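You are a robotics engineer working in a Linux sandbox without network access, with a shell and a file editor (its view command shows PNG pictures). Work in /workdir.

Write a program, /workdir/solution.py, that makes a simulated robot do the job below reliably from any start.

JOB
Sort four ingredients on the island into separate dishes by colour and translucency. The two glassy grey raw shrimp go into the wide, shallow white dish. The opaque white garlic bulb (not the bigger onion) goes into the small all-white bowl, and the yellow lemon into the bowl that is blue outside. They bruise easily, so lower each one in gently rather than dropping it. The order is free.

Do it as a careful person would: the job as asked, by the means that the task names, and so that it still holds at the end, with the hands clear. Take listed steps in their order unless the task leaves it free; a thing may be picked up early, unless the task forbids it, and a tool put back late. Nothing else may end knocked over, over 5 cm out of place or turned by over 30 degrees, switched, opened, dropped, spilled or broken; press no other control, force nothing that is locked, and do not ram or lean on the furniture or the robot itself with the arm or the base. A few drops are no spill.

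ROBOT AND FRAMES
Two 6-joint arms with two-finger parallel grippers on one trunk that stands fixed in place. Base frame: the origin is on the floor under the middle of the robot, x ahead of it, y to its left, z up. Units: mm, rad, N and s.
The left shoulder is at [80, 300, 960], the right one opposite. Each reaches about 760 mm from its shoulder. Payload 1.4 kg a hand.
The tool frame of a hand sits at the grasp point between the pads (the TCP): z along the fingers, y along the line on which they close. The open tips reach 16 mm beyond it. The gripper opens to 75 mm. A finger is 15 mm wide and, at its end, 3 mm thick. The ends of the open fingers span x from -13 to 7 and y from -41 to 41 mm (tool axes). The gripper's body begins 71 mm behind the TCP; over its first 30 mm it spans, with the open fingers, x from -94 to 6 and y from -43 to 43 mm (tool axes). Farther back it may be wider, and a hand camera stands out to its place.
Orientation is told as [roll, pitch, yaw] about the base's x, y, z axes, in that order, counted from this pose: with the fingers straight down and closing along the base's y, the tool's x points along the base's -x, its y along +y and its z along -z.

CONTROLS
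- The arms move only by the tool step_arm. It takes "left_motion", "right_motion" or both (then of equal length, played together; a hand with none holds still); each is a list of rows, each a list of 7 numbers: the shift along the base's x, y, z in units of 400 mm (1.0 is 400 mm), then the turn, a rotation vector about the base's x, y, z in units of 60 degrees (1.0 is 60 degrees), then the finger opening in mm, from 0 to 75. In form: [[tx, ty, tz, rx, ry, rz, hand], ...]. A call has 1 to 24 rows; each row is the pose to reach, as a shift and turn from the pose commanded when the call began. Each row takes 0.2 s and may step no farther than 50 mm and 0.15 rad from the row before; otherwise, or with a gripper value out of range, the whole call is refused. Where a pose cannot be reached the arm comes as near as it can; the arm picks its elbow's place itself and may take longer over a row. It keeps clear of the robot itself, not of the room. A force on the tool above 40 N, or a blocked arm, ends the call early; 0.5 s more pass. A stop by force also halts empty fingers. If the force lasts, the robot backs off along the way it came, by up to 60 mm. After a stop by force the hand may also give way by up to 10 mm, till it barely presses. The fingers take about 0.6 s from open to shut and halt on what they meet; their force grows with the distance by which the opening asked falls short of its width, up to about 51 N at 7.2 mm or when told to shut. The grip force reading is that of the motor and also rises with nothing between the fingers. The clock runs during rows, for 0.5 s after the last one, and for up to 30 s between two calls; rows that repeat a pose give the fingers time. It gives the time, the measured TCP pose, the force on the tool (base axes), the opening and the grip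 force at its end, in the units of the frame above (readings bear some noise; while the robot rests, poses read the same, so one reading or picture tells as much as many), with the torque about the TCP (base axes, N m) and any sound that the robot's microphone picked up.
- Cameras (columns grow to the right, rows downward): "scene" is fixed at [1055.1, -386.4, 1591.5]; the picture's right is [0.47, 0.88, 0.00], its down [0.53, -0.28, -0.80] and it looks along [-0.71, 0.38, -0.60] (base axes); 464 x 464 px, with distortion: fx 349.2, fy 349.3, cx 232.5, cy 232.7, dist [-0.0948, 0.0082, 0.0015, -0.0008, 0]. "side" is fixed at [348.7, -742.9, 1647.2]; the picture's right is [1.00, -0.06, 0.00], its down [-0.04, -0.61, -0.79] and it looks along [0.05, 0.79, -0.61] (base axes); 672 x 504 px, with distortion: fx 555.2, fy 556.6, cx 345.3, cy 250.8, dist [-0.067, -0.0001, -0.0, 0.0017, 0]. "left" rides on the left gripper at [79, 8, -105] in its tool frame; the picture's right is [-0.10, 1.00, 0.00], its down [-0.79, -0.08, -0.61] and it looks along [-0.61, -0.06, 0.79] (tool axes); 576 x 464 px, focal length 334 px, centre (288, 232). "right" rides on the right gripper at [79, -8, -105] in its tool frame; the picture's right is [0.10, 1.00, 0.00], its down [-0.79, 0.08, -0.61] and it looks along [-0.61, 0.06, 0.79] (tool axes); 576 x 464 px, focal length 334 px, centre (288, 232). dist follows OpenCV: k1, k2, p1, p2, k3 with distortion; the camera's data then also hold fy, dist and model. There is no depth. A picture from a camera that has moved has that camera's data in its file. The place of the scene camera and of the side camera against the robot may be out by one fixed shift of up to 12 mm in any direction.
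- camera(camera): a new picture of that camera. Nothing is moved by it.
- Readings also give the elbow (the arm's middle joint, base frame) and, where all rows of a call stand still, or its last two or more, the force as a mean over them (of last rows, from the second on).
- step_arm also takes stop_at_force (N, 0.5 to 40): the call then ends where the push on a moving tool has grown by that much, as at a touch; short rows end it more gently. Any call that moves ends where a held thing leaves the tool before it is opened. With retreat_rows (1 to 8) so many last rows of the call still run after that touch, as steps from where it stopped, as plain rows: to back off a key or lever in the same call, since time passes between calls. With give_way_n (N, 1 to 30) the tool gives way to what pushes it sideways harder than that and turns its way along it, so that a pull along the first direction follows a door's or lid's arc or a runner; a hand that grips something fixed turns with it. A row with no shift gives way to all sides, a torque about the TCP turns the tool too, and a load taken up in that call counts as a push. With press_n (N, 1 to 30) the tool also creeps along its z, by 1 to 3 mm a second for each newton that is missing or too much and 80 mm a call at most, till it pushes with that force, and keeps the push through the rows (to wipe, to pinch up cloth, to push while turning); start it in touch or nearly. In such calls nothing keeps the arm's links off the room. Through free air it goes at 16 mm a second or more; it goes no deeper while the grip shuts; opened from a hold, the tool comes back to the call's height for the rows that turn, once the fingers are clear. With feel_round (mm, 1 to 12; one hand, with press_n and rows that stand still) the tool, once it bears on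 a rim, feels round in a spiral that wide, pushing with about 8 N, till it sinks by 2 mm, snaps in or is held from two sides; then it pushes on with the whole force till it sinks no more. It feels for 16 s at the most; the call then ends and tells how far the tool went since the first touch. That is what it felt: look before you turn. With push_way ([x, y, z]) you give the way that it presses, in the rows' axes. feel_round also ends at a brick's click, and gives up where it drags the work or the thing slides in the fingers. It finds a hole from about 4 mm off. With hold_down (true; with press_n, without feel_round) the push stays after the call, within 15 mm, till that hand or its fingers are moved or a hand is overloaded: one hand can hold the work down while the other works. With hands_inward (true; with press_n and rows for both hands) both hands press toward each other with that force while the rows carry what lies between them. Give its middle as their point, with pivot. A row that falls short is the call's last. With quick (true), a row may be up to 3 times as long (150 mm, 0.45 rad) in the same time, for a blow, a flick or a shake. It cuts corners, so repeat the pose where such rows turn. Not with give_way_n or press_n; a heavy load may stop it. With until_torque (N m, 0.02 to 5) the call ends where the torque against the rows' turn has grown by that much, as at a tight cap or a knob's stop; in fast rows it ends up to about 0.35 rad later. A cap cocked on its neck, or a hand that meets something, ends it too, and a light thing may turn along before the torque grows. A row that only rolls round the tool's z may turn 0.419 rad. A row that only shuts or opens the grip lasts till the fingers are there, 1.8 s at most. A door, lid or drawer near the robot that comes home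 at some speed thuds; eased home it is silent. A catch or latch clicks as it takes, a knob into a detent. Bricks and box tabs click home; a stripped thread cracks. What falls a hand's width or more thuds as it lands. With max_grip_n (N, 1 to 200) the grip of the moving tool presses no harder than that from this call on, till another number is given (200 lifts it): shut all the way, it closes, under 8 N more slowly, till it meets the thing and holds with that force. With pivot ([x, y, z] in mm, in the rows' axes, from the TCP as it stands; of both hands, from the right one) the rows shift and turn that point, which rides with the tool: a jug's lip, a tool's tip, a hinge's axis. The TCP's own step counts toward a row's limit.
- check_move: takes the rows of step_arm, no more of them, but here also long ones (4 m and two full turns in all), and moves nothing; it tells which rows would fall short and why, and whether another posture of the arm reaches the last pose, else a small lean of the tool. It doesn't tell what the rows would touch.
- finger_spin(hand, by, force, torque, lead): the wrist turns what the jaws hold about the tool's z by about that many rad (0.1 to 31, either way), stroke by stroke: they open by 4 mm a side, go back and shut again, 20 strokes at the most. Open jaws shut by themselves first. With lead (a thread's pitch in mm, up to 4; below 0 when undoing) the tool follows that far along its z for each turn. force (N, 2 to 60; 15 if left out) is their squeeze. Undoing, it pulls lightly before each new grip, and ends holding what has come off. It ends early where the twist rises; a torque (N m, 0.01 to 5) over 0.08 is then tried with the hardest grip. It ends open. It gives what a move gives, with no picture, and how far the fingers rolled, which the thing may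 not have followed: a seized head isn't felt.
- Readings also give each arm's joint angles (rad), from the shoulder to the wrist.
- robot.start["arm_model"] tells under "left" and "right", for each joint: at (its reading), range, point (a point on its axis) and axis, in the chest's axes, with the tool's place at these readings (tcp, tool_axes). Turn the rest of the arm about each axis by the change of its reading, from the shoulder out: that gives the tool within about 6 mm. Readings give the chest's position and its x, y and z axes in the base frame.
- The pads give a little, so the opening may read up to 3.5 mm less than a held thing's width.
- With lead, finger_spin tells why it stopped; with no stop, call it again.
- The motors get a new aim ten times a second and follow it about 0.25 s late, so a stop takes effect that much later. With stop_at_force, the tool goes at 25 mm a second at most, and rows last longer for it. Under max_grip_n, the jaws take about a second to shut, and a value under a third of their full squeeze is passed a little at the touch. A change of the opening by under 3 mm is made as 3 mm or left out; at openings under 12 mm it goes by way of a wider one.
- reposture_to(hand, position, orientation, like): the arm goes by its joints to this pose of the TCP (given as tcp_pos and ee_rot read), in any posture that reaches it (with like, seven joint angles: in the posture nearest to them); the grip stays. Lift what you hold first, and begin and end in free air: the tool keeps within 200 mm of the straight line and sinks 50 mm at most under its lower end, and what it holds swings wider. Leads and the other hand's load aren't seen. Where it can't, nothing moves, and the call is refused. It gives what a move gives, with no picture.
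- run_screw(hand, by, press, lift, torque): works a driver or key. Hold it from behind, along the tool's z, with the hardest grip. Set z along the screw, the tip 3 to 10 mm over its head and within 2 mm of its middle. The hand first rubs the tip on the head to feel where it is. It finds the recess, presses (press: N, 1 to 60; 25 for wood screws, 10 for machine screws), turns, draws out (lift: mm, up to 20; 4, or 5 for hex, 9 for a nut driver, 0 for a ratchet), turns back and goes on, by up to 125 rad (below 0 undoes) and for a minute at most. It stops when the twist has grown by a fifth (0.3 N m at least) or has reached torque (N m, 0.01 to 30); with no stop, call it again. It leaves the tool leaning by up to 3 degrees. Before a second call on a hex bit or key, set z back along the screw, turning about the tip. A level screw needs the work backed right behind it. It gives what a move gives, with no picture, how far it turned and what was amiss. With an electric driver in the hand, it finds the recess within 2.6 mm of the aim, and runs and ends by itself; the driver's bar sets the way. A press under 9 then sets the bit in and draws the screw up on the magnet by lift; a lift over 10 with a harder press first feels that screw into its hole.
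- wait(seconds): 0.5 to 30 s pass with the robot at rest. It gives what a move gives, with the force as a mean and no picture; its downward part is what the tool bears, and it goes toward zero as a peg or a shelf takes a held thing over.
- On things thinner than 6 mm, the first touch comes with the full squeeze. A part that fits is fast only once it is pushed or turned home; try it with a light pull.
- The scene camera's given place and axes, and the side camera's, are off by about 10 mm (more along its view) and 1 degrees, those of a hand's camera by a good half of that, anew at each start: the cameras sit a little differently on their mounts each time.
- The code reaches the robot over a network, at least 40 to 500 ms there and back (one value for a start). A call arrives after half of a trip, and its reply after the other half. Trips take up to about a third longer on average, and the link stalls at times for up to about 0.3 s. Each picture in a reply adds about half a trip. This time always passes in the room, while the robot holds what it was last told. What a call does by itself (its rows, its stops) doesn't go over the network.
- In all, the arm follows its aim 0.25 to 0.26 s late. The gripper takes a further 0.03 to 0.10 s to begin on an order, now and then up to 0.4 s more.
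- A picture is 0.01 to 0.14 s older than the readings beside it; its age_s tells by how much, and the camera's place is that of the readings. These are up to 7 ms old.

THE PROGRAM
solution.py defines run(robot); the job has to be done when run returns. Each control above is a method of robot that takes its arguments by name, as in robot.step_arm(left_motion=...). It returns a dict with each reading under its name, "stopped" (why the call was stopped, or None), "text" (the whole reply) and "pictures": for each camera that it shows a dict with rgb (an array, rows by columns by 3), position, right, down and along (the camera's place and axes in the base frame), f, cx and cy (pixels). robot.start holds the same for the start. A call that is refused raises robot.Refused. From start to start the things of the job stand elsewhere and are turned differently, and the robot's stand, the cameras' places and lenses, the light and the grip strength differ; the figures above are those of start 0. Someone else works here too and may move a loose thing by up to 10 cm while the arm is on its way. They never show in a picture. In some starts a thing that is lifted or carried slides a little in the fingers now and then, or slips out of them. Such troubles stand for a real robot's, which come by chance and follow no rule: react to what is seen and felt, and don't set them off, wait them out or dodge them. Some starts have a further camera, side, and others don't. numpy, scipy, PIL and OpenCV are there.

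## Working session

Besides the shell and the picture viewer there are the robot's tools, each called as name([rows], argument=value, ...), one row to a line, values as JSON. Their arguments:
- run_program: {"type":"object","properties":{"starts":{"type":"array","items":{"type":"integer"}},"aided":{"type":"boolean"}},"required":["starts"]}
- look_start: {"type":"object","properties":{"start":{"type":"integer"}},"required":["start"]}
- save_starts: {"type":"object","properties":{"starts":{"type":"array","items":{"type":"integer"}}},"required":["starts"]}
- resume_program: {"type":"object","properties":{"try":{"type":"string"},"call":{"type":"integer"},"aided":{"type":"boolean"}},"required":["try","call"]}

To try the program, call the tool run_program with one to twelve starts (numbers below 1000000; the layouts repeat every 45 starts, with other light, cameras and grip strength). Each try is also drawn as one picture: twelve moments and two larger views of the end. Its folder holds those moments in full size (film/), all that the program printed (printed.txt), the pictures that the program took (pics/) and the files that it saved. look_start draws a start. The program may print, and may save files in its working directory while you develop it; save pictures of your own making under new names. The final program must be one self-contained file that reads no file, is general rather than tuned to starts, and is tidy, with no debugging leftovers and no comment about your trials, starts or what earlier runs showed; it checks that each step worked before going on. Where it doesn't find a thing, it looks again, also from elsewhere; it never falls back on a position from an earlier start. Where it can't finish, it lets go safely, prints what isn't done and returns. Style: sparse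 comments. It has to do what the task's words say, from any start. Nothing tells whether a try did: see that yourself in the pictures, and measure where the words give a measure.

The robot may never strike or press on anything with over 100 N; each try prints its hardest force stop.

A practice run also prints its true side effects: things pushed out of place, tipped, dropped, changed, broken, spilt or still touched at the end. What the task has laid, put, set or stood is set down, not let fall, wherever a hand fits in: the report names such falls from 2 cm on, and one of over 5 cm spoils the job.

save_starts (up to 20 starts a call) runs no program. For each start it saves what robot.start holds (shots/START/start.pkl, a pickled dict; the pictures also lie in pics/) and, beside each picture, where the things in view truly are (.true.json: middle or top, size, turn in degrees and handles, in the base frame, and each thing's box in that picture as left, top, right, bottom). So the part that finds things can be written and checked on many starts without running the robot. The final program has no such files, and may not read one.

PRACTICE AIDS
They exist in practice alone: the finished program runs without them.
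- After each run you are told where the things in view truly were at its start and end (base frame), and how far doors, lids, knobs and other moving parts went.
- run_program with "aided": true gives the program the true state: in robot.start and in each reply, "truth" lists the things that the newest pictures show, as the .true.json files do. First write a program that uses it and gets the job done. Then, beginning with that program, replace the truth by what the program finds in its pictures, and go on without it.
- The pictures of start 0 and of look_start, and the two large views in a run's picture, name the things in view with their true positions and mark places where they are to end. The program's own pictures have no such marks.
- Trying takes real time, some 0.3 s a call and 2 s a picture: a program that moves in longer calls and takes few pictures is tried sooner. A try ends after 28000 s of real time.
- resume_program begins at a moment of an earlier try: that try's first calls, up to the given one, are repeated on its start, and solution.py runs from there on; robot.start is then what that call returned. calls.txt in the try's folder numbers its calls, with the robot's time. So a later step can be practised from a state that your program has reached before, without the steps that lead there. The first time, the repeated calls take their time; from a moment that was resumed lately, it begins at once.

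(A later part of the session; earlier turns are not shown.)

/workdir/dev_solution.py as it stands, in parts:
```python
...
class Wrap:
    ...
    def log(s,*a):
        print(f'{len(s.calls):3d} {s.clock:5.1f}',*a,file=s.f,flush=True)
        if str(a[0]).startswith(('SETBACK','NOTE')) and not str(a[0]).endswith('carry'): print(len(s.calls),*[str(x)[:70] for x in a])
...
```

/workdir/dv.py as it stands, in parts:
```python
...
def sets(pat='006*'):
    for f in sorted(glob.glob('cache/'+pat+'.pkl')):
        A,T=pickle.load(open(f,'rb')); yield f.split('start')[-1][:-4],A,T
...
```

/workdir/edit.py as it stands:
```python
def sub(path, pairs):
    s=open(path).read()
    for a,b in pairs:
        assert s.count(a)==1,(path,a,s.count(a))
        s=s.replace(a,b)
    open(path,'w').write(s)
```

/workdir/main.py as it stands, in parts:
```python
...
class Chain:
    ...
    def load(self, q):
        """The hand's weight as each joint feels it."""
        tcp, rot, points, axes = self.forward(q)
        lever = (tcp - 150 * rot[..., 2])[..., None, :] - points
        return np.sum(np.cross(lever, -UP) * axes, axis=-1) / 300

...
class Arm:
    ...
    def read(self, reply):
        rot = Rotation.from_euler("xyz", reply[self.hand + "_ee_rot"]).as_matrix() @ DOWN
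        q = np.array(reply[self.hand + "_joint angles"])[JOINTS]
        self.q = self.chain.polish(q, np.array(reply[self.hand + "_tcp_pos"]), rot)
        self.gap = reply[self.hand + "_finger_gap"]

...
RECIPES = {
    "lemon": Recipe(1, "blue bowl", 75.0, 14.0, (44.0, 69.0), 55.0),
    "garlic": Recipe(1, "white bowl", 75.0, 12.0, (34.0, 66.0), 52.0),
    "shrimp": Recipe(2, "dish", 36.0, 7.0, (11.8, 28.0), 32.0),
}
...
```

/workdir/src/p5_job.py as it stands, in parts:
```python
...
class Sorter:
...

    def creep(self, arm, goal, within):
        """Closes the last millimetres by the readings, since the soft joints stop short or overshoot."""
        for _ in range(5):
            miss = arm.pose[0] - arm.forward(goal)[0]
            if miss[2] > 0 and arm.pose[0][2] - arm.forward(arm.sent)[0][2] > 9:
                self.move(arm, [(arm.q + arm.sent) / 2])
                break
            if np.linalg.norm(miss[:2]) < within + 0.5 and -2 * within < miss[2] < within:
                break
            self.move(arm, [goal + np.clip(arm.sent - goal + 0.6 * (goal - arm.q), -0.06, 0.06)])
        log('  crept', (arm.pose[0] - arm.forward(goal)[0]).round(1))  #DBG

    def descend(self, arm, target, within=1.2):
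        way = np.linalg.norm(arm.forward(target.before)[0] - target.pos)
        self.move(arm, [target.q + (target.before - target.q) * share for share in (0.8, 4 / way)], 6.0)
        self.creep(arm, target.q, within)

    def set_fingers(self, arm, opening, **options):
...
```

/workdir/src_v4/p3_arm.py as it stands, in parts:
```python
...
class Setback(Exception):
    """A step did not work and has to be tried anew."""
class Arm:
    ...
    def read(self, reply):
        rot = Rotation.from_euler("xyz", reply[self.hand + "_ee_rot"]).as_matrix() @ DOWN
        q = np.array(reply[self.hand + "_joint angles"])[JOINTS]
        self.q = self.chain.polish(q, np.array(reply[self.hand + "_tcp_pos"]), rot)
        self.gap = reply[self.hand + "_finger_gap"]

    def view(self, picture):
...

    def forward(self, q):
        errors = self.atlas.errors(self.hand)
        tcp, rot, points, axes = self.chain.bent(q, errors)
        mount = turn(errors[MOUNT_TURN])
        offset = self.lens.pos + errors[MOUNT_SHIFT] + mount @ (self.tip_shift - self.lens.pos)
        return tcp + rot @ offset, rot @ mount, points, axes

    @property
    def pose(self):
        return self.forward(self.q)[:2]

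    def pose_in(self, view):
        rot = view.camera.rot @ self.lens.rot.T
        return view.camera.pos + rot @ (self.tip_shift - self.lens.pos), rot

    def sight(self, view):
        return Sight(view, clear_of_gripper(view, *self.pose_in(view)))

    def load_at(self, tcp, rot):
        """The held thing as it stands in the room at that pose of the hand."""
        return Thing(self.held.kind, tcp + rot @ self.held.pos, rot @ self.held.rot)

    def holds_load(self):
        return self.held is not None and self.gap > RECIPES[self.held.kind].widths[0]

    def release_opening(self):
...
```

```bash
cd /workdir && awk '($1>=32 && $1<=54) || ($1>=118 && $1<=236)' runs/023_start95/log.txt | grep -v "crept" | sed 's/np.float64//g; s/array//g; s/ F \[[^]]*\]//; s/  */ /g' | cut -c1-130; cat runs/0[12]*/log.txt | grep "drive" | awk '{g=$(NF-1); f=$NF; if (g+0>8 && g+0<30 && f+0>3) print int(g)}' | sort -n | uniq -c | tr '\n' ';'
```

```text
 32 61.2 spot shrimp []
 32 61.2 spot lemon [([-2.7, -1.0, 0.0], 9, 1, (0.96))]
 32 61.2 grip (([331.1, 559. , 937.5]), ([ 0., -20., 128.]), (7.6))
 33 63.5 drive l 4 [336.2 549.7 992.9] miss [-0.7 -1.8 1.3] gap 75.0 0.0 
 34 63.5 spot shrimp []
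 34 63.5 spot lemon [([1.0, -0.8, 0.0], 2, 1, (0.96))]
 34 63.5 grip (([332.1, 558.2, 937.5]), ([ 0., -20., 130.]), (6.7))
 35 66.9 drive l 11 [335.1 556.6 944.6] miss [ 2.2 -1.4 3.2] gap 75.0 0.1 
 36 68.1 drive l 3 [332.3 558.2 938.6] miss [ 1.2 -0.8 1.4] gap 75.0 0.0 
 37 70.5 drive l 3 [331.2 559.1 938.3] miss [0.2 0.2 1.1] gap 54.9 11.6 
 38 72.9 drive l 9 [336.9 549.4 989.5] miss [-1.4 -1.6 -2.1] gap 54.9 11.3 
 40 79.8 drive l 22 [ 592.9 417.2 1044. ] miss [-25. 25.3 -8. ] gap 45.0 0.0 HARNESS DROP
 40 79.8 SETBACK carry HARNESS DROP
 41 81.0 drive l 3 [ 593. 417.2 1044.1] miss [0.1 0. 0.1] gap 45.0 0.1 
 42 82.4 drive l 4 [ 615.9 393.3 1052.8] miss [-1.9 1.5 0.8] gap 45.0 0.1 
 43 82.4 slide 0.0
 43 82.4 rim [-9.5 -0.1] 0.58
 43 82.4 release [658.4 408.3 950. ] [ 0. 0. 40.8] [ 0. -42. 10.] 3.7
 44 85.0 drive l 5 [ 652.3 404.2 1029.8] miss [-0.2 -3. 3.8] gap 45.0 0.1 
 45 86.2 drive l 3 [ 651.9 405.5 1023. ] miss [-0.7 -3.5 -0.7] gap 45.0 0.0 
 46 86.2 slide 0.0
 47 90.3 drive l 15 [658.8 407.4 957.1] miss [ 0.4 -1.3 2.5] gap 45.0 0.0 
 48 91.5 drive l 3 [658.5 407.2 953.7] miss [ 0.4 -2.2 3.1] gap 45.0 0.2 
 49 92.7 drive l 3 [659.2 408.2 951.4] miss [ 1.2 -2.1 2.7] gap 45.0 0.1 
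 50 94.1 drive l 3 [659.5 408.2 950.9] miss [ 1.5 -2.1 2.2] gap 53.9 0.0 
 51 96.9 drive l 11 [ 653.8 406.9 1016.2] miss [ 1.3 -0.7 -10.4] gap 53.9 0.1 
 52 98.3 drive l 4 [ 644.9 404.8 1031.2] miss [ 1.5 -0.2 -8.8] gap 53.9 0.0 
 53 100.6 drive l 8 [ 499.8 371.7 1104.7] miss [ 2.4 0.4 -5.3] gap 74.9 0.0 
 54 100.6 spot lemon [([-98.5, 43.7, -8.0], 13, 1, (0.97))]
 54 100.6 NOTE left outside lemon [562. 452. 938.]
 54 100.6 grip (([ 378.5, -131.1, 931.4]), ([ 0., -20., 60.]), (4.2))
 54 100.6 == garlic right [ 380. -129. 931.]
118 221.7 spot shrimp [([-1.8, 1.9, 0.0], 1, 1, (0.85))]
118 221.7 left shrimp [446. 247. 922.]
118 221.7 grip (([564.8, 451.3, 936.6]), ([ 0., -40., -16.]), (5.3))
118 221.7 == lemon left [567. 451. 938.]
119 226.7 drive l 14 [ 490.6 463.4 1039.7] miss [-2.5 -0.9 -0.3] gap 75.0 0.1 
120 226.7 spot lemon [([-3.7, 2.0, 0.0], -143, 1, (0.98))]
120 226.7 grip (([561.5, 452.2, 936.2]), ([ -0., -50., 15.]), (24.0))
121 229.8 drive l 8 [539.2 446.8 978.8] miss [ 0.1 0.8 -7.3] gap 75.0 0.1 
122 231.0 drive l 3 [539.2 445.4 979.5] miss [ 0.3 -0.2 -10.9] gap 75.0 0.0 
123 231.0 spot lemon [([2.7, -0.7, 0.0], -6, 0, (0.96))]
123 231.0 grip (([564.1, 451.7, 936.2]), ([ 0., -50., 9.]), (17.7))
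124 235.0 drive l 12 [563.3 450.6 945.1] miss [ 0.6 -1. 5.2] gap 75.0 0.2 
125 236.2 drive l 3 [563.7 451.6 940.1] miss [ 0.6 -0.6 5.5] gap 75.0 0.1 
126 237.4 drive l 3 [564.1 451.6 935.6] miss [ 0.7 -0.7 3.3] gap 75.0 0.0 
127 239.6 drive l 3 [564.3 451.6 935.4] miss [ 0.9 -0.7 3.1] gap 56.8 8.7 
129 244.8 drive l 10 [541.5 447.2 975.3] miss [ 0.3 -0.9 -10.7] gap 45.0 0.0 HARNESS DROP
129 244.8 SETBACK HARNESS DROP
130 247.6 drive l 11 [549.7 448.8 961.3] miss [ 8.2 1.6 25.9] gap 42.1 0.7 
131 249.0 drive l 3 [544.8 447.6 953.1] miss [ 3.3 0.5 17.7] gap 57.1 0.1 
132 251.5 drive l 9 [ 534.2 444.2 1039.2] miss [ 0.1 -1.7 -0.8] gap 57.1 0.0 
133 253.7 drive l 8 [ 422.1 402.3 1119.5] miss [ 0.1 -0.2 9.5] gap 75.0 0.0 
134 253.7 spot lemon [([-3.2, -4.0, 0.0], 5, 1, (0.97))]
134 253.7 NOTE left outside lemon [540. 443. 938.]
134 253.7 grip (([ 455.9, -124.6, 931.4]), ([ 0., -20., 30.]), (2.4))
134 253.7 == garlic right [ 458. -123. 931.]
135 257.1 drive l 9 [ 258.6 340. 1089.4] miss [-1.4 0. 9.4] gap 75.0 0.0 
136 260.5 drive r 14 [ 429.1 -129.7 1036.6] miss [-1.5 0.5 -3.4] gap 74.6 0.1 
137 260.5 spot garlic [([-6.4, 10.6, 0.0], 0, 1, (0.79))]
137 260.5 grip (([ 449.6, -114. , 931.4]), ([ 0., -20., 30.]), (2.3))
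138 262.9 drive r 4 [ 440.9 -116. 984.4] miss [-0.9 2.6 1.7] gap 74.6 0.1 
139 262.9 spot garlic [([-0.2, -0.2, 0.0], 0, 1, (0.77))]
139 262.9 grip (([ 449.3, -114.2, 931.4]), ([ 0., -20., 30.]), (2.3))
140 266.7 drive r 11 [ 448.6 -112. 936.8] miss [-0.4 2.4 1.5] gap 74.6 0.2 
141 267.9 drive r 3 [ 449.1 -112.3 933.4] miss [-0.3 3.4 1.3] gap 74.6 0.1 
142 269.1 drive r 3 [ 448.3 -114. 929.9] miss [-1.3 2.9 -1.1] gap 74.6 0.1 
143 271.9 drive r 3 [ 448.6 -114.2 928.8] miss [-0.9 2.7 -2.1] gap 50.9 14.1 
144 274.4 drive r 9 [ 441.1 -116.9 969.9] miss [ -0.4 1.9 -12.8] gap 50.9 14.1 
145 277.0 drive r 10 [ 515.8 -3.6 1048.7] miss [-1.3 0. -3.3] gap 50.9 14.3 
146 277.0 slide 0.0
146 277.0 rim [-0.9 1.3] 0.86
146 277.0 release [561.1 16.6 939.8] [ 3.4 2.1 33. ] [ 0. -39. 32.] 3.9
147 279.9 drive r 5 [ 551.9 16.3 1017.4] miss [-4.2 2.8 1.7] gap 50.9 13.9 
148 281.1 drive r 3 [ 554.3 13. 1012.7] miss [-4.3 1.3 -2.1] gap 50.9 14.3 
149 281.1 slide 2.0
150 285.6 drive r 15 [559.2 18.4 944. ] miss [-1.6 1.7 0.2] gap 50.9 14.4 
151 286.8 drive r 3 [560.4 18. 943. ] miss [-1.4 2.3 1.8] gap 50.9 13.8 
152 288.0 drive r 3 [561.6 18.1 939. ] miss [-0.4 3.2 -0.3] gap 49.9 8.9 
153 289.8 drive r 3 [561.3 18.5 939.2] miss [-0.7 3.6 -0.1] gap 58.9 0.0 
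154 292.4 drive r 10 [ 556.4 16.3 1002. ] miss [ 0.6 2.8 -13.8] gap 58.9 0.0 
155 293.8 drive r 4 [ 549.3 12.7 1037.1] miss [ 0.8 1.4 -2.9] gap 58.9 0.0 
156 296.1 drive r 8 [ 426.3 -58.5 1102.8] miss [ 2.2 1.3 -7.2] gap 74.9 0.1 
157 296.1 spot garlic [([-0.7, 7.4, 0.0], -1, 1, (0.76))]
157 296.1 left garlic [563. 27. 939.]
157 296.1 grip (([537.6, 442.9, 937. ]), ([ 0., -30., 14.]), (2.9))
157 296.1 == lemon left [540. 443. 938.]
158 300.9 drive r 16 [ 262.5 -339.9 1077.5] miss [ 2.5 0.1 -2.5] gap 74.9 0.0 
159 303.7 drive l 11 [ 496.9 421.8 1049.7] miss [-2.7 -3.8 9.7] gap 75.0 0.1 
160 303.7 spot lemon [([-0.5, 0.1, 0.0], 0, 1, (0.97))]
160 303.7 grip (([537.2, 442.9, 937. ]), ([ 0., -30., 14.]), (2.9))
161 306.2 drive l 4 [ 522.3 437. 1004.7] miss [-1.1 -2.4 14.6] gap 75.0 0.0 
162 307.5 drive l 3 [ 522.5 436.5 1004.6] miss [-0.4 -1.8 7.2] gap 75.0 0.1 
163 307.5 spot lemon [([0.1, 0.1, 0.0], -1, 1, (0.97))]
163 307.5 grip (([537.3, 443. , 937. ]), ([ -0., -30., 13.]), (3.2))
164 309.8 drive l 3 [ 522.6 438.2 1001.1] miss [-0.8 -1.6 11. ] gap 75.0 0.1 
165 311.0 drive l 3 [ 522.5 437.7 1004.6] miss [-0.5 -1.3 9. ] gap 75.0 0.1 
166 311.0 spot lemon [([-0.2, -0.0, 0.0], 0, 1, (0.97))]
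166 311.0 grip (([537.1, 443. , 937. ]), ([ 0., -30., 13.]), (3.0))
167 313.1 drive l 3 [ 522.6 438.1 1004.3] miss [-0.6 -1.8 14.2] gap 75.0 0.1 
168 314.3 drive l 3 [ 522.3 437.8 1004.5] miss [-0.7 -1.2 7.2] gap 75.0 0.0 
169 314.3 spot lemon [([-0.1, 0.0, 0.0], 0, 1, (0.97))]
169 314.3 grip (([537. , 443.1, 937. ]), ([ 0., -30., 13.]), (3.0))
170 316.3 drive l 3 [ 521.7 438.3 1002.3] miss [-1.4 -1.6 12.2] gap 75.0 0.1 
171 317.5 drive l 3 [ 522.5 438.5 1006.5] miss [ 0. -0.7 10.3] gap 75.0 0.1 
172 317.5 spot lemon [([-0.2, 0.2, 0.0], 0, 1, (0.97))]
172 317.5 grip (([536.7, 443.3, 937. ]), ([ 0., -30., 13.]), (3.1))
173 319.9 drive l 3 [ 521.8 439.8 1002.9] miss [-1. -0.4 12.8] gap 75.0 0.0 
174 321.1 drive l 3 [ 521.5 439.3 1003.1] miss [-0.9 -0.7 6.6] gap 75.0 0.1 
175 321.1 spot lemon [([0.1, 0.1, 0.0], 0, 0, (0.97))]
175 321.1 grip (([536.9, 443.3, 937. ]), ([ -0., -30., 13.]), (3.1))
176 323.3 drive l 3 [ 522.3 439.6 1001.5] miss [-0.7 -0.5 11.4] gap 75.0 0.0 
177 324.5 drive l 3 [ 522.1 439.5 1002. ] miss [-0.6 -0.4 6.2] gap 75.0 0.1 
177 324.5 SETBACK the lemon does not stay in place
178 325.8 drive l 3 [ 522.1 439.4 1001.9] miss [-0.6 -0.5 6.1] gap 75.0 0.1 
179 327.4 drive l 5 [ 515.6 436.7 1049.6] miss [ 0.1 -1.2 9.6] gap 75.0 0.1 
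179 327.4 grip (([536.9, 443.3, 937. ]), ([ -0., -30., 13.]), (15.0))
179 327.4 == lemon left [539. 444. 938.]
180 328.8 drive l 3 [ 500.1 427.7 1045.1] miss [1.5 1. 5.1] gap 75.0 0.0 
181 328.8 spot lemon [([-0.1, -0.2, 0.0], 1, 1, (0.97))]
181 328.8 grip (([536.8, 443.1, 937. ]), ([ 0., -30., 14.]), (15.0))
182 331.2 drive l 4 [ 521.6 436.9 1006.2] miss [-1.4 -2.8 16.1] gap 75.0 0.0 
183 332.4 drive l 3 [ 521.1 437.1 1006.2] miss [-1.2 -1.2 8. ] gap 75.0 0.3 
184 332.4 spot lemon [([0.1, 0.1, 0.0], -1, 0, (0.97))]
184 332.4 grip (([536.8, 443.3, 937. ]), ([ -0., -30., 13.]), (15.2))
185 334.4 drive l 3 [ 521.5 438. 1002.5] miss [-1.5 -2.2 12.4] gap 75.0 0.1 
186 335.6 drive l 3 [ 522.1 438.1 1006.2] miss [-0.1 -1. 9.9] gap 75.0 0.2 
187 335.6 spot lemon [([-0.1, -0.1, 0.0], 0, 1, (0.97))]
187 335.6 grip (([536.8, 443.1, 937. ]), ([ -0., -30., 13.]), (15.0))
188 337.8 drive l 3 [ 522.8 438.5 1003.7] miss [-0.1 -1.5 13.6] gap 75.0 0.1 
189 339.0 drive l 3 [ 522.3 438.4 1003.5] miss [-0.6 -0.8 6.5] gap 75.0 0.0 
190 339.0 spot lemon [([0.1, 0.2, 0.0], 0, 1, (0.97))]
190 339.0 grip (([536.9, 443.4, 937. ]), ([ -0., -30., 12.]), (15.1))
191 341.1 drive l 3 [522.6 440. 999.5] miss [-0.4 -0.3 9.4] gap 75.0 0.0 
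192 342.3 drive l 3 [ 522.2 440. 1002. ] miss [-0.6 -0.2 7.2] gap 75.0 0.0 
193 342.3 spot lemon [([-0.1, 0.0, 0.0], 0, 1, (0.97))]
193 342.3 grip (([536.8, 443.4, 937. ]), ([ -0., -30., 13.]), (15.0))
194 344.3 drive l 3 [ 522.5 439.6 1000.6] miss [-0.4 -0.7 10.5] gap 75.0 0.1 
195 345.5 drive l 3 [ 522.1 439.5 1002.7] miss [-0.6 -0.4 7.4] gap 75.0 0.0 
196 345.5 spot lemon [([-0.0, 0.1, 0.0], 0, 1, (0.97))]
196 345.5 grip (([536.8, 443.4, 937. ]), ([ 0., -30., 12.]), (15.1))
197 347.7 drive l 3 [ 522.3 439.7 1002.4] miss [-0.6 -0.6 12.3] gap 75.0 0.0 
198 348.9 drive l 3 [ 521.9 439.6 1002.9] miss [-0.7 -0.4 6.7] gap 75.0 0.0 
198 348.9 SETBACK the lemon does not stay in place
199 350.1 drive l 3 [ 521.9 439.6 1003. ] miss [-0.7 -0.4 6.8] gap 75.0 0.1 
200 351.7 drive l 5 [ 515. 437.4 1051.5] miss [-0.3 -0.7 11.5] gap 75.0 0.0 
200 351.7 grip (([537.7, 442.7, 941.6]), ([-27., -47., 39.]), (25.7))
200 351.7 == lemon left [539. 444. 938.]
201 354.2 drive l 7 [ 407.2 427.8 1046.3] miss [2. 0.7 6.3] gap 75.0 0.1 
202 354.2 spot lemon [([0.8, 1.1, 0.0], -4, 1, (0.97))]
202 354.2 grip (([538.4, 443.9, 941.6]), ([-27., -47., 35.]), (26.2))
203 357.2 drive l 7 [506.9 453.3 994.8] miss [-4.5 0.3 6.2] gap 75.0 0.1 
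204 358.4 drive l 3 [511.7 452.5 993.3] miss [-2.3 -0.3 8.5] gap 75.0 0.1 
205 359.5 drive l 3 [512.7 453.2 991.7] miss [-1.1 0.1 9.7] gap 75.0 0.1 
206 360.8 drive l 3 [512.8 453.4 993.6] miss [-0.4 0.2 6.7] gap 75.0 0.1 
207 360.8 spot lemon [([-1.7, 0.2, 0.0], -3, 1, (0.96))]
207 360.8 grip (([536.6, 444.2, 941.6]), ([-27., -47., 32.]), (26.5))
208 364.6 drive l 11 [534.6 446.5 959. ] miss [-0.3 1.3 13.9] gap 75.0 0.1 
209 365.8 drive l 3 [534.7 447.2 959.7] miss [-0.1 1.3 7.6] gap 75.0 0.0 
210 369.0 drive l 3 [537.1 448.1 962. ] miss [ 2.3 2.2 10. ] gap 44.2 9.8 
211 370.5 TEXT stopped in row 3 (left hand): the held thing left the tool; the commanded pose is now the measured one []
211 370.5 drive l 8 [526.7 448.4 965.8] miss [ 16.5 -6.5 -22.9] gap 42.4 0.5 stopped in row 3 (left hand): the held thing left the
211 370.5 SETBACK stopped in row 3 (left hand): the held thing left the tool; the commanded pose is now the measured one
212 371.9 drive l 3 [526.6 448.6 965.8] miss [-0.1 0.2 0. ] gap 57.4 0.1 
213 374.0 drive l 7 [ 515.7 454.1 1030.8] miss [ 1.2 0.5 -9.2] gap 57.4 0.1 
214 376.2 drive l 8 [ 408.1 397.5 1106.5] miss [ 1.5 0.9 -3.5] gap 75.0 0.0 
215 376.2 spot lemon [([11.9, -2.0, 0.0], 4, 1, (0.98))]
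215 376.2 NOTE left outside lemon [540. 439. 938.]
215 376.2 grip (([537.5, 438.5, 937. ]), ([ 0., -30., 15.]), (1.3))
215 376.2 == lemon left [540. 439. 938.]
216 379.2 drive l 7 [ 497.6 420.4 1046. ] miss [-2.3 -0.2 6. ] gap 75.0 0.1 
217 379.2 spot lemon [([-0.4, -0.3, 0.0], 1, 1, (0.97))]
217 379.2 grip (([537.1, 438.2, 937. ]), ([ 0., -30., 16.]), (1.4))
218 381.7 drive l 4 [522.5 433.3 995.9] miss [-0.9 -1. 5.7] gap 75.0 0.0 
219 382.9 drive l 3 [522.7 433.9 989.7] miss [-1.2 -1. 3. ] gap 75.0 0.1 
220 382.9 spot lemon [([0.3, 0.1, 0.0], -2, 1, (0.97))]
220 382.9 grip (([537.4, 438.4, 937. ]), ([ -0., -30., 14.]), (1.6))
221 386.7 drive l 11 [537.1 438.7 950.1] miss [0.4 0.6 9.2] gap 75.0 0.1 
222 387.9 drive l 3 [537.1 438.9 950.3] miss [0.2 0.5 4.8] gap 75.0 0.0 
223 390.5 drive l 3 [537.2 438.8 950.1] miss [0.3 0.3 4.6] gap 52.6 11.2 
224 392.7 drive l 8 [521. 434.6 975.5] miss [ -2.7 -0.3 -14.6] gap 52.6 11.2 
225 395.7 drive l 11 [ 604.3 392.8 1038.9] miss [ -4.1 1.2 -13.1] gap 52.6 11.4 
226 395.7 slide 2.0
226 395.7 rim [3.4 4.1] 0.7
226 395.7 release [657.8 411.6 960.7] [ 0. 0. 40.1] [ 0. -45. 11.] 2.3
227 398.8 drive l 5 [ 648.1 409.1 1032.3] miss [-3.7 -1.4 -4.5] gap 52.6 11.3 
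228 398.8 slide 1.0
229 403.2 drive l 15 [652.9 410.8 960.5] miss [-4.5 -1.1 -4.3] gap 52.6 10.9 
230 404.5 drive l 3 [656. 411.4 962. ] miss [-4.1 -1.1 -3.1] gap 52.6 11.4 
231 405.9 drive l 3 [658. 412. 959.1] miss [-2.1 -0.5 -5.9] gap 61.8 0.1 
232 408.6 drive l 10 [ 652.9 410.2 1024.8] miss [ 1.4 -0.5 -12. ] gap 61.8 0.0 
233 410.0 drive l 4 [ 644.3 408.4 1036.9] miss [ 1.8 0.2 -10.6] gap 61.8 0.1 
234 412.2 drive l 8 [ 499.8 376. 1103.8] miss [ 1.4 1.8 -6.2] gap 74.7 0.0 
235 412.2 spot lemon [([4.5, 0.5, 0.0], 1, 1, (0.82))]
235 412.2 left lemon [666. 413. 946.]
236 415.8 drive l 11 [ 261.7 341.4 1080. ] miss [1.7 1.4 0. ] gap 74.7 0.0 
      1 8;     10 12;      5 13;     63 14;     85 15;    198 16;    157 17;     91 18;     10 19;      2 20;     18 21;
```

```bash
cd /workdir && python3 - <<'E'
import glob,re,pickle,collections,numpy as np
hold=collections.defaultdict(list); picks=collections.defaultdict(list); sets=collections.defaultdict(list)
for d in sorted(glob.glob('runs/019*')+glob.glob('runs/02[0-2]*')):
    L=pickle.load(open(d+'/log.pkl','rb')); lines=open(d+'/log.txt').read().splitlines()
    crept={int(l.split()[0]):float(re.findall(r'[-\d.]+',l.split('crept')[1])[2]) for l in lines if 'crept' in l}
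    cur=None
    for i,(n,kw,r) in enumerate(L['calls']):
        if n!='step_arm': continue
        k=next(k for k in kw if k.endswith('motion')); h=k[:-7]; op=kw[k][-1][6]
        if 'max_grip_n' in kw:
            cur=(kw['max_grip_n'],op,h); picks[cur[0]].append(crept.get(i))
        if cur and h==cur[2]:
            if op==cur[1]: hold[cur[0]].append((r[h+'_grasp_force'],r[h+'_finger_gap'],d[-2:],i+1))
            else: sets[cur[0]].append(crept.get(i)); cur=None
for k,v in hold.items():
    print(k,len(v),'lowest force',sorted(v)[:9]); print('   lowest gap',sorted(set((round(x[1],1),x[2]) for x in v))[:6])
    print('   pick z miss',sorted(x for x in picks[k] if x is not None)[-7:],'set',sorted(x for x in sets[k] if x is not None)[-7:])
E
```

```text
14.0 220 lowest force [(8.1, 55.5, '79', 47), (8.5, 55.5, '79', 42), (8.6, 55.2, '70', 48), (8.6, 55.5, '79', 49), (8.6, 55.5, '79', 52), (8.7, 55.5, '79', 51), (8.8, 55.5, '79', 44), (8.9, 55.0, '88', 48), (8.9, 55.5, '79', 43)]
   lowest gap [(53.0, '86'), (53.1, '78'), (53.9, '73'), (54.1, '75'), (54.1, '78'), (54.3, '74')]
   pick z miss [0.9, 1.0, 1.0, 1.1, 1.2, 1.2, 1.2] set [0.3, 0.3, 0.5, 0.5, 0.6, 0.8, 1.0]
12.0 193 lowest force [(6.8, 53.7, '86', 75), (7.1, 53.7, '86', 72), (7.2, 57.2, '76', 77), (7.3, 53.7, '86', 70), (7.4, 53.7, '86', 69), (7.4, 57.2, '76', 72), (7.4, 57.2, '76', 75), (7.5, 53.7, '86', 74), (7.6, 53.7, '86', 68)]
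   lowest gap [(53.6, '75'), (53.7, '86'), (53.7, '90'), (53.8, '82'), (53.9, '80'), (54.0, '85')]
   pick z miss [0.7, 0.7, 0.7, 0.8, 0.9, 1.1, 1.1] set [0.7, 0.8, 0.9, 0.9, 0.9, 1.1, 1.2]
7.0 348 lowest force [(0.0, 10.5, '85', 113), (0.0, 10.5, '85', 114), (0.0, 12.7, '85', 112), (0.1, 11.5, '90', 89), (0.1, 15.9, '90', 88), (3.6, 14.8, '79', 111), (3.7, 18.6, '83', 96), (3.8, 18.6, '83', 104), (3.8, 18.9, '84', 109)]
   lowest gap [(10.5, '85'), (11.5, '90'), (12.7, '85'), (13.7, '70'), (13.9, '70'), (14.3, '82')]
   pick z miss [1.0, 1.0, 1.1, 1.1, 1.1, 1.1, 6.6] set [2.1, 2.2, 2.2, 2.3, 2.4, 2.4, 2.5]
```

```bash
cd /workdir && grep -n "crept.* 6.6\]" runs/019*/log.txt runs/02[0-2]*/log.txt | head -3; f=$(grep -l "crept.* 6.6\]" runs/019*/log.txt runs/02[0-2]*/log.txt | head -1); grep -B10 -A8 "crept.* 6.6\]" $f | sed 's/np.float64//g; s/array//g; s/  */ /g' | cut -c1-150; cat runs/01[0-9]*/log.txt runs/02[0-2]*/log.txt | grep crept | sed 's/.*\[//; s/\]//' | awk '{z=$3; if (z>4||z<-7) print z}' | sort -n | tr '\n' ' '
```

```text
runs/020_start79/log.txt:136:102 173.3   crept [-0.2 -0.7  6.6]
 96 163.1 spot shrimp [([0.2, 1.5, 0.0], -9, 0, (0.94))]
 96 163.1 grip (([601.7, 172.7, 925.8]), ([ 0., -40., 33.]), (24.3))
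 97 166.5 drive l 10 [593.6 169.5 965.9] miss [ 1.2 2.7 10.1] F [5.6, -1.9, 3.3] gap 35.9 0.1 
 98 167.7 drive l 3 [594.1 170.1 963.4] miss [1.1 1.9 2.5] F [-3.2, 2.7, -1.5] gap 35.9 0.1 
 98 167.7 crept [1.7 3.3 7.6]
 99 167.7 spot shrimp [([0.9, -2.4, 0.0], -7, 1, (0.85))]
 99 167.7 grip (([601. , 170.5, 925.8]), ([ 0., -40., 26.]), (23.3))
100 170.9 drive l 8 [601.1 169.8 936.5] miss [ 1.2 -0. 7. ] F [2.5, -2.3, 2.2] gap 35.9 0.0 
101 172.1 drive l 3 [600.2 169.9 932.1] miss [ 0.5 -0.4 9.1] F [-1.6, -0.3, 0.1] gap 35.9 0.0 
102 173.3 drive l 3 [600.8 169.8 932.4] miss [ 0.8 -0.3 4.8] F [-1.6, 1.1, -0.2] gap 35.9 0.1 
102 173.3 crept [-0.2 -0.7 6.6]
103 175.9 drive l 3 [600.9 169.9 930.7] miss [ 0.9 -0.2 3.1] F [2.4, -1.0, 1.1] gap 14.8 4.3 
104 177.7 drive l 6 [592.1 169.5 947. ] miss [ 1. 3.8 -8.9] F [0.9, -0.2, -2.5] gap 14.8 4.3 
105 181.8 drive l 17 [ 381.7 131.1 1028.8] miss [2.9 2.1 1.8] F [7.1, -1.1, 4.4] gap 14.8 4.7 
106 181.8 slide 2.0
106 181.8 rim [2.4 1.2] 0.58
106 181.8 release [414.8 138.5 939.8] [-20. 40. 15.6] [ 0. -40. -27.] 0.9
107 184.1 drive l 5 [410.2 141.1 994.4] miss [0.8 0.1 1.5] F [3.9, -2.7, 2.0] gap 14.8 5.0 
107 184.1 crept [0.8 0.1 1.5]
4.2 6. 6.3 6.6 7.6 7.8 8.2 8.8 11.2 13.1 
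```

```bash
cd /workdir && python3 - <<'E'
from edit import sub
sub('src/p3_arm.py',[
("""        self.gap = reply[self.hand + "_finger_gap"]
""","""        self.gap, self.squeeze = reply[self.hand + "_finger_gap"], reply[self.hand + "_grasp_force"]
"""),
("""        return self.held is not None and self.gap > RECIPES[self.held.kind].widths[0]
""","""        return self.held is not None and self.gap > RECIPES[self.held.kind].widths[0] and self.squeeze > 1.5
"""),
("""    def pose_in(self, view):
""","""    @property
    def trail(self):
        \"\"\"How far the hand stands above its command.\"\"\"
        return self.pose[0][2] - self.forward(self.sent)[0][2]

    def pose_in(self, view):
""")])
sub('src/p5_job.py',[
("def creep(self, arm, goal, within):","def creep(self, arm, goal, within, slack=25.0):"),
("""            if miss[2] > 0 and arm.pose[0][2] - arm.forward(arm.sent)[0][2] > 9:
""","""            if miss[2] > 0 and arm.trail > slack:
                # The hand rests on something: ease off.
"""),
("""        way = np.linalg.norm(arm.forward(target.before)[0] - target.pos)
""","""        way, slack = np.linalg.norm(arm.forward(target.before)[0] - target.pos), max(10.0, arm.trail + 5)
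"""),
("""        self.creep(arm, target.q, within)
""","""        self.creep(arm, target.q, within, slack)
        if np.linalg.norm(arm.pose[0] - target.pos) > 9:
            raise Setback("the hand did not get down to its place")
""")])
E
./build.sh; python3 -c "import main"; sed -i 's/if str(a\[0\]).startswith((.SETBACK.,.NOTE.)) and not str(a\[0\]).endswith(.carry.):/if str(a[0]).startswith(("SETBACK","NOTE")):/' dev_solution.py; grep -n "startswith" dev_solution.py; cp dev_solution.py solution.py; cat dev.json
```

```text
42:        if str(a[0]).startswith(("SETBACK","NOTE")): print(len(s.calls),*[str(x)[:70] for x in a])
{"drop":0.55}
```

run_program(starts=[95,99,79], aided=true)

```text
start 95: the program ran to its end; ended at 273 s after 149 calls; force stops 0; side effects: garlic was dropped, not set down; picture: runs/024_start95/film.png
truly, at the start (base frame, mm): garlic bulb middle [393.0, -123.0, 936.0], turned 102.0 degrees; cereal bowl middle [570.0, 19.0, 944.0], turned 68.0 degrees; lemon middle [341.0, 565.0, 938.0], turned 130.0 degrees; cereal bowl middle [676.0, 415.0, 944.0], turned -154.0 degrees; peeled shrimp middle [407.0, -47.0, 916.0], turned 80.0 degrees; shrimp dish middle [420.0, 250.0, 932.0], turned 180.0 degrees; peeled shrimp middle [407.0, 447.0, 916.0], turned 63.0 degrees; pepper mill middle [380.0, -450.0, 1000.0], turned 90.0 degrees; hot sauce bottle middle [400.0, -550.0, 1001.0], turned 90.0 degrees; lid middle [400.0, -550.0, 1087.0], turned 90.0 degrees; salt shaker middle [430.0, -370.0, 954.0], turned 90.0 degrees; lid middle [410.0, -300.0, 1004.0], turned 90.0 degrees; paprika jar middle [410.0, -300.0, 960.0], turned 90.0 degrees; lid middle [440.0, -230.0, 1004.0], turned 90.0 degrees; oregano jar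 middle [440.0, -230.0, 960.0], turned 90.0 degrees; kitchen roll middle [380.0, -760.0, 1025.0], turned 90.0 degrees
truly, at the end (base frame, mm): garlic bulb middle [550.0, 17.0, 947.0], turned 55.0 degrees; cereal bowl middle [570.0, 19.0, 944.0], turned 68.0 degrees; lemon middle [688.0, 419.0, 945.0], turned -1.0 degrees; cereal bowl middle [676.0, 415.0, 944.0], turned -154.0 degrees; peeled shrimp middle [439.0, 245.0, 921.0], turned 69.0 degrees; shrimp dish middle [420.0, 250.0, 932.0], turned 180.0 degrees; peeled shrimp middle [399.0, 287.0, 921.0], turned 63.0 degrees; lid middle [410.0, -300.0, 1004.0], turned 90.0 degrees; pepper mill middle [380.0, -450.0, 1000.0], turned 90.0 degrees; paprika jar middle [410.0, -300.0, 960.0], turned 90.0 degrees; salt shaker middle [430.0, -370.0, 954.0], turned 90.0 degrees; lid middle [440.0, -230.0, 1004.0], turned 90.0 degrees; oregano jar middle [440.0, -230.0, 960.0], turned 90.0 degrees; lid middle [400.0, -550.0, 1087.0], turned 90.0 degrees; hot sauce bottle middle [400.0, -550.0, 1001.0], turned 90.0 degrees; glass lid middle [665.0, -320.0, 949.0], turned 115.0 degrees
truly, parts that move: heat dial turns from 0 (shut) to 180 (open) degrees: 0 at the start, 0 to 0 on the way, 0 at the end; kitchen timer's dial turns from 0 (shut) to 355 (open) degrees: 0 at the start, 0 to 0 on the way, 0 at the end
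41 SETBACK carry HARNESS DROP
42 SETBACK HARNESS DROP
45 NOTE left outside lemon [525. 522. 938.]
58 SETBACK carry HARNESS DROP
59 SETBACK HARNESS DROP
121 SETBACK HARNESS DROP
125 NOTE left outside lemon [513. 499. 938.]

start 99: the program ran to its end; ended at 486 s after 213 calls; force stops 0; side effects: none; picture: runs/024_start99/film.png
truly, at the start (base frame, mm): garlic bulb middle [506.0, -254.0, 936.0], turned 152.0 degrees; cereal bowl middle [647.0, -256.0, 944.0], turned 76.0 degrees; lemon middle [436.0, 454.0, 938.0], turned 57.0 degrees; cereal bowl middle [684.0, 276.0, 944.0], turned -11.0 degrees; peeled shrimp middle [474.0, -150.0, 916.0], turned -96.0 degrees; shrimp dish middle [540.0, 4.0, 932.0], turned 179.0 degrees; peeled shrimp middle [410.0, 240.0, 916.0], turned 93.0 degrees; oregano jar middle [540.0, -430.0, 960.0], turned 90.0 degrees; paprika jar middle [510.0, -500.0, 960.0], turned 90.0 degrees; lid middle [540.0, -430.0, 1004.0], turned 90.0 degrees; lid middle [510.0, -500.0, 1004.0], turned 90.0 degrees; salt shaker middle [530.0, -570.0, 954.0], turned 90.0 degrees; pepper mill middle [480.0, -650.0, 1000.0], turned 90.0 degrees
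truly, at the end (base frame, mm): garlic bulb middle [658.0, -258.0, 934.0], turned 56.0 degrees; cereal bowl middle [647.0, -256.0, 944.0], turned 76.0 degrees; lemon middle [699.0, 276.0, 948.0], turned 2.0 degrees; cereal bowl middle [684.0, 276.0, 944.0], turned -11.0 degrees; peeled shrimp middle [501.0, -35.0, 921.0], turned -99.0 degrees; shrimp dish middle [540.0, 4.0, 932.0], turned 179.0 degrees; peeled shrimp middle [521.0, 44.0, 921.0], turned 38.0 degrees; lid middle [540.0, -430.0, 1004.0], turned 90.0 degrees; lid middle [510.0, -500.0, 1004.0], turned 90.0 degrees; oregano jar middle [540.0, -430.0, 960.0], turned 90.0 degrees; paprika jar middle [510.0, -500.0, 960.0], turned 90.0 degrees; salt shaker middle [530.0, -570.0, 954.0], turned 90.0 degrees; pepper mill middle [480.0, -650.0, 1000.0], turned 90.0 degrees
truly, parts that move: kitchen timer's dial turns from 0 (shut) to 355 (open) degrees: 0 at the start, 0 to 0 on the way, 0 at the end; heat dial turns from 0 (shut) to 180 (open) degrees: 0 at the start, 0 to 0 on the way, 0 at the end
67 SETBACK carry HARNESS DROP
68 SETBACK HARNESS DROP
73 NOTE left outside garlic [ 493. -223.  931.]
103 SETBACK the shrimp does not stay in place
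139 SETBACK carry HARNESS DROP
140 SETBACK HARNESS DROP
144 NOTE left outside garlic [ 522. -219.  931.]
158 SETBACK carry HARNESS DROP
159 SETBACK HARNESS DROP
163 NOTE left outside shrimp [ 449. -123.  916.]

start 79: the program ran to its end; ended at 504 s after 281 calls; force stops 0; side effects: lemon was dropped, not set down; shrimp was dropped, not set down; picture: runs/024_start79/film.png
truly, at the start (base frame, mm): garlic bulb middle [358.0, -166.0, 936.0], turned -3.0 degrees; cereal bowl middle [594.0, -157.0, 944.0], turned 130.0 degrees; lemon middle [483.0, 403.0, 938.0], turned 14.0 degrees; cereal bowl middle [738.0, 342.0, 944.0], turned 27.0 degrees; peeled shrimp middle [460.0, -62.0, 916.0], turned 86.0 degrees; shrimp dish middle [441.0, 106.0, 932.0], turned 84.0 degrees; peeled shrimp middle [588.0, 289.0, 916.0], turned -97.0 degrees; lid middle [460.0, -450.0, 1004.0], turned 90.0 degrees; paprika jar middle [460.0, -450.0, 960.0], turned 90.0 degrees; pepper mill middle [430.0, -600.0, 1000.0], turned 90.0 degrees; salt shaker middle [480.0, -520.0, 954.0], turned 90.0 degrees; lid middle [490.0, -380.0, 1004.0], turned 90.0 degrees; oregano jar middle [490.0, -380.0, 960.0], turned 90.0 degrees; hot sauce bottle middle [450.0, -700.0, 1001.0], turned 90.0 degrees
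truly, at the end (base frame, mm): garlic bulb middle [604.0, -155.0, 944.0], turned -18.0 degrees; cereal bowl middle [594.0, -157.0, 944.0], turned 130.0 degrees; lemon middle [748.0, 368.0, 949.0], turned -97.0 degrees; cereal bowl middle [738.0, 342.0, 944.0], turned 27.0 degrees; peeled shrimp middle [444.0, 67.0, 921.0], turned 90.0 degrees; shrimp dish middle [441.0, 106.0, 932.0], turned 84.0 degrees; peeled shrimp middle [422.0, 166.0, 921.0], turned -140.0 degrees; lid middle [460.0, -450.0, 1004.0], turned 90.0 degrees; lid middle [490.0, -380.0, 1004.0], turned 90.0 degrees; paprika jar middle [460.0, -450.0, 960.0], turned 90.0 degrees; oregano jar middle [490.0, -380.0, 960.0], turned 90.0 degrees; salt shaker middle [480.0, -520.0, 954.0], turned 90.0 degrees; pepper mill middle [430.0, -600.0, 1000.0], turned 90.0 degrees
truly, parts that move: heat dial turns from 0 (shut) to 180 (open) degrees: 0 at the start, 0 to 0 on the way, 0 at the end; kitchen timer's dial turns from 0 (shut) to 355 (open) degrees: 0 at the start, 0 to 0 on the way, 0 at the end
44 SETBACK carry HARNESS DROP
45 SETBACK HARNESS DROP
60 SETBACK HARNESS DROP
64 NOTE left outside garlic [ 347. -172.  931.]
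75 SETBACK carry HARNESS DROP
76 SETBACK HARNESS DROP
98 NOTE trouble at set-down [ 1. -1. 14.]
98 SETBACK carry the hand did not get down to its place
106 NOTE trouble at set-down [ 0. -0. 13.]
106 SETBACK carry the hand did not get down to its place
118 NOTE left outside shrimp [460. -60. 916.]
159 NOTE trouble at set-down [ 1. -1. 14.]
159 SETBACK carry the hand did not get down to its place
167 NOTE trouble at set-down [ 1. -1. 13.]
167 SETBACK carry the hand did not get down to its place
178 NOTE left outside shrimp [458. -59. 916.]
194 NOTE trouble at set-down [ 1. -0. 15.]
194 SETBACK carry the hand did not get down to its place
202 NOTE trouble at set-down [ 1.  0. 15.]
202 SETBACK carry the hand did not get down to its place
213 NOTE left outside shrimp [457. -57. 916.]
230 NOTE trouble at set-down [ 0. -0. 14.]
230 SETBACK carry the hand did not get down to its place
238 NOTE trouble at set-down [-0. -0. 14.]
238 SETBACK carry the hand did not get down to its place
249 NOTE left outside shrimp [455. -54. 916.]
266 NOTE trouble at set-down [ 1. -0. 14.]
266 SETBACK carry the hand did not get down to its place
```

```bash
cd /workdir && awk '($1>=56 && $1<=62) ||($1>=74 && $1<=99)' runs/024_start79/log.txt | grep -v " grip \| spot \| slide" | sed 's/np.float64//g; s/array//g; s/  */ /g' | cut -c1-130; echo; awk '($1>=76 && $1<=103)' runs/024_start99/log.txt | grep -v "crept\|spot garlic" | sed 's/np.float64//g; s/array//g; s/ F \[[^]]*\]//; s/  */ /g' | cut -c1-130
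```

```text
 56 102.1 drive r 3 [ 354.6 -169.5 933.4] miss [0.5 0.8 4.4] F [-0.3, -0.5, 2.1] gap 75.0 0.1 
 57 103.3 drive r 3 [ 353.9 -169.8 932.2] miss [0.3 0.7 4.4] F [0.7, 0.4, 1.4] gap 75.0 0.1 
 57 103.3 crept [0. 0.1 0.8]
 58 106.2 drive r 3 [ 353.8 -169.9 931.1] miss [0.2 0.6 3.3] F [-1.8, 0.6, 1.9] gap 56.2 11.9 
 60 112.4 drive r 10 [ 344.4 -173.1 979.1] miss [-1.6 1.3 -3.5] F [-3.6, -2.0, -3.3] gap 33.1 0.1 HARNESS DROP
 60 112.4 SETBACK HARNESS DROP
 61 113.8 drive r 3 [ 344.6 -173.5 979.2] miss [ 0.2 -0.4 0.1] F [-1.4, -0.3, -2.1] gap 48.1 0.0 
 62 115.6 drive r 6 [ 341.6 -176.1 1042.2] miss [ 0.6 -0.5 2.2] F [-4.4, -0.1, -4.2] gap 48.1 0.0 
 75 144.8 drive l 17 [ 385.5 133.1 1020. ] miss [ 6.8 4.2 -7. ] F [1.7, -0.9, 0.6] gap 10.6 0.0 HARNESS DROP
 75 144.8 SETBACK carry HARNESS DROP
 76 146.1 drive l 3 [ 385.5 133. 1020. ] miss [-0. -0.1 0. ] F [1.4, -0.5, 0.3] gap 10.6 0.1 
 76 146.1 SETBACK HARNESS DROP
 77 147.5 drive l 3 [ 385.3 132.9 1020.1] miss [-0.1 -0.2 0.1] F [0.4, 0.0, 0.0] gap 25.6 0.1 
 78 149.1 drive l 5 [ 381.2 134.5 1041. ] miss [ 1.3 -1. -3.4] F [1.3, 0.5, -1.5] gap 25.6 0.0 
 79 151.4 drive l 8 [ 254.5 196.7 1113.1] miss [ 2.2 -2.4 3.1] F [1.2, -1.1, 3.0] gap 75.0 0.1 
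 80 151.4 left shrimp [422. 165. 922.]
 80 151.4 == shrimp right [461. -61. 916.]
 81 154.8 drive l 7 [ 260.1 339. 1082.8] miss [ 0.1 -1. 2.8] F [1.6, -1.6, 1.6] gap 75.0 0.1 
 82 158.5 drive r 15 [ 355.3 -77. 1045.7] miss [ 0.9 -2.7 5.7] F [0.7, -0.1, 1.6] gap 75.0 0.1 
 84 161.7 drive r 7 [443.1 -56.6 964.2] miss [0.4 1. 8.4] F [-3.7, -3.4, -1.2] gap 49.2 0.0 
 85 162.9 drive r 3 [443.7 -57.2 959.4] miss [1.2 1. 8.6] F [-0.2, 0.5, 0.5] gap 37.2 0.0 
 86 164.1 drive r 3 [443.4 -57.4 956.4] miss [1.6 1.2 7.7] F [-0.9, 0.7, 0.4] gap 37.2 0.0 
 86 164.1 crept [0.7 0.3 0.6]
 88 167.2 drive r 8 [455.2 -52.7 939.3] miss [ 2.2 -0.4 9.7] F [-0.1, -0.9, 1.8] gap 37.2 0.0 
 89 168.5 drive r 3 [454.3 -52.7 930.4] miss [ 2. -0.7 9. ] F [-0.2, 0.4, 1.9] gap 37.2 0.2 
 90 169.7 drive r 3 [453.6 -53.3 925.5] miss [ 1.4 -1.7 6.9] F [-2.3, -2.2, 0.2] gap 37.2 0.0 
 90 169.7 crept [-0.6 -1.3 -0.3]
 91 172.3 drive r 3 [453.8 -52.7 925.4] miss [ 1.6 -1.1 6.7] F [-2.4, -1.4, 0.2] gap 16.7 6.4 
 92 174.3 drive r 7 [444.9 -57.9 949.2] miss [ 1.2 -3. -6.6] F [1.4, -0.4, -1.7] gap 16.5 7.3 
 93 177.4 drive r 12 [ 395. 55.2 1032.9] miss [ 3.2 -3.2 5.9] F [-3.4, -4.6, -2.8] gap 16.5 7.4 
 94 177.4 rim [2.2 0.3] 0.59
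 94 177.4 release [416. 65.7 934.4] [-20. -40. 15.6] [ -0. -40. 46.] 0.9
 95 180.2 drive r 5 [412.1 61.1 984.6] miss [ 0.3 -0.2 -2.9] F [2.5, 4.0, 1.8] gap 16.5 7.1 
 95 180.2 crept [ 0.3 -0.2 -2.9]
 97 183.8 drive r 11 [416.6 65.1 948.5] miss [ 0.7 -0.7 10.5] F [-0.8, 1.0, 1.6] gap 16.5 6.9 
 98 185.0 drive r 3 [416.8 65.1 948.1] miss [ 0.6 -0.3 4.8] F [-1.0, 0.0, -0.3] gap 16.5 6.2 
 98 185.0 crept [ 0.9 -0.7 14.1]
 98 185.0 NOTE trouble at set-down [ 1. -1. 14.]
 98 185.0 SETBACK carry the hand did not get down to its place
 99 186.2 drive r 3 [416.8 65.1 948.1] miss [ 0.6 -0.3 4.8] F [-0.8, 0.6, 0.1] gap 16.5 6.9 

 76 170.1 drive r 13 [ 320.5 -197.8 1108.5] miss [ 1.7 -1.5 -1.4] gap 75.0 0.1 
 77 170.1 spot shrimp [([-0.7, -0.4, 0.0], 0, 0, (0.92))]
 77 170.1 grip (([ 485.5, -149.3, 926.4]), ([ 0., -30., 85.]), (15.0))
 78 175.6 drive r 13 [ 483. -158.2 959.1] miss [-1.8 -0.6 1.8] gap 36.1 0.1 
 79 175.6 spot shrimp []
 80 179.8 drive r 7 [ 483.2 -164.7 1031.8] miss [-0.3 -1. -8.2] gap 36.1 0.1 
 81 183.2 drive r 12 [ 321.8 -196.8 1109.7] miss [ 3.7 -0.1 -0.3] gap 36.1 0.1 
 82 183.2 spot shrimp [([0.3, -0.3, 0.0], -1, 0, (0.92))]
 82 183.2 grip (([ 485.8, -149.8, 926.4]), ([ 0., -30., 84.]), (15.1))
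 83 188.8 drive r 13 [ 482.8 -159.4 959.8] miss [-2.1 -1.3 2.5] gap 36.1 0.0 
 84 188.8 spot shrimp []
 85 192.9 drive r 7 [ 484.8 -166.3 1032.6] miss [ 1.4 -1.5 -7.4] gap 36.1 0.0 
 86 196.4 drive r 12 [ 321. -197.4 1109.6] miss [ 2.6 -0.5 -0.4] gap 36.1 0.0 
 87 196.4 spot shrimp [([-0.0, -0.3, 0.0], -1, 0, (0.92))]
 87 196.4 grip (([ 485.7, -150.2, 926.4]), ([ 0., -30., 83.]), (15.0))
 88 201.9 drive r 12 [ 482. -159.8 959.3] miss [-2.7 -1.3 2.1] gap 36.1 0.0 
 89 201.9 spot shrimp []
 90 206.2 drive r 7 [ 483.8 -166.4 1030.9] miss [ 1.2 -0.8 -9.1] gap 36.1 0.0 
 91 209.7 drive r 12 [ 321.7 -197.9 1109.7] miss [ 3.3 -0.8 -0.3] gap 36.1 0.1 
 92 209.7 spot shrimp [([0.2, 0.2, 0.0], 0, 1, (0.92))]
 92 209.7 grip (([ 485.9, -150. , 926.4]), ([ 0., -30., 83.]), (14.9))
 93 215.1 drive r 12 [ 483.5 -158.7 960.3] miss [-1.4 -0.5 3. ] gap 36.1 0.0 
 94 215.1 spot shrimp []
 95 219.3 drive r 7 [ 485.7 -164.7 1033.1] miss [ 1.9 -0.7 -6.9] gap 36.1 0.2 
 96 222.7 drive r 12 [ 321.9 -197.8 1108.9] miss [ 3.3 -0.9 -1.1] gap 36.1 0.1 
 97 222.7 spot shrimp [([-0.1, -0.0, 0.0], 1, 1, (0.92))]
 97 222.7 grip (([ 485.8, -149.9, 926.4]), ([ -0., -30., 84.]), (15.0))
 98 228.7 drive r 13 [ 481.9 -159.6 960.2] miss [-3. -1.5 2.9] gap 36.1 0.1 
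 99 228.7 spot shrimp []
100 232.8 drive r 7 [ 483.5 -166.5 1031.6] miss [ 1.2 -1.2 -8.4] gap 36.1 0.1 
101 236.2 drive r 12 [ 321. -197.2 1109.8] miss [ 2.5 -0.3 -0.2] gap 36.1 0.1 
102 236.2 spot shrimp [([0.1, -0.2, 0.0], -1, 1, (0.92))]
102 236.2 grip (([ 485.8, -150.3, 926.4]), ([ -0., -30., 83.]), (15.0))
103 242.2 drive r 12 [ 483.6 -159.5 959.6] miss [-1.2 -1.1 2.4] gap 36.1 0.0 
103 242.2 SETBACK the shrimp does not stay in place
```

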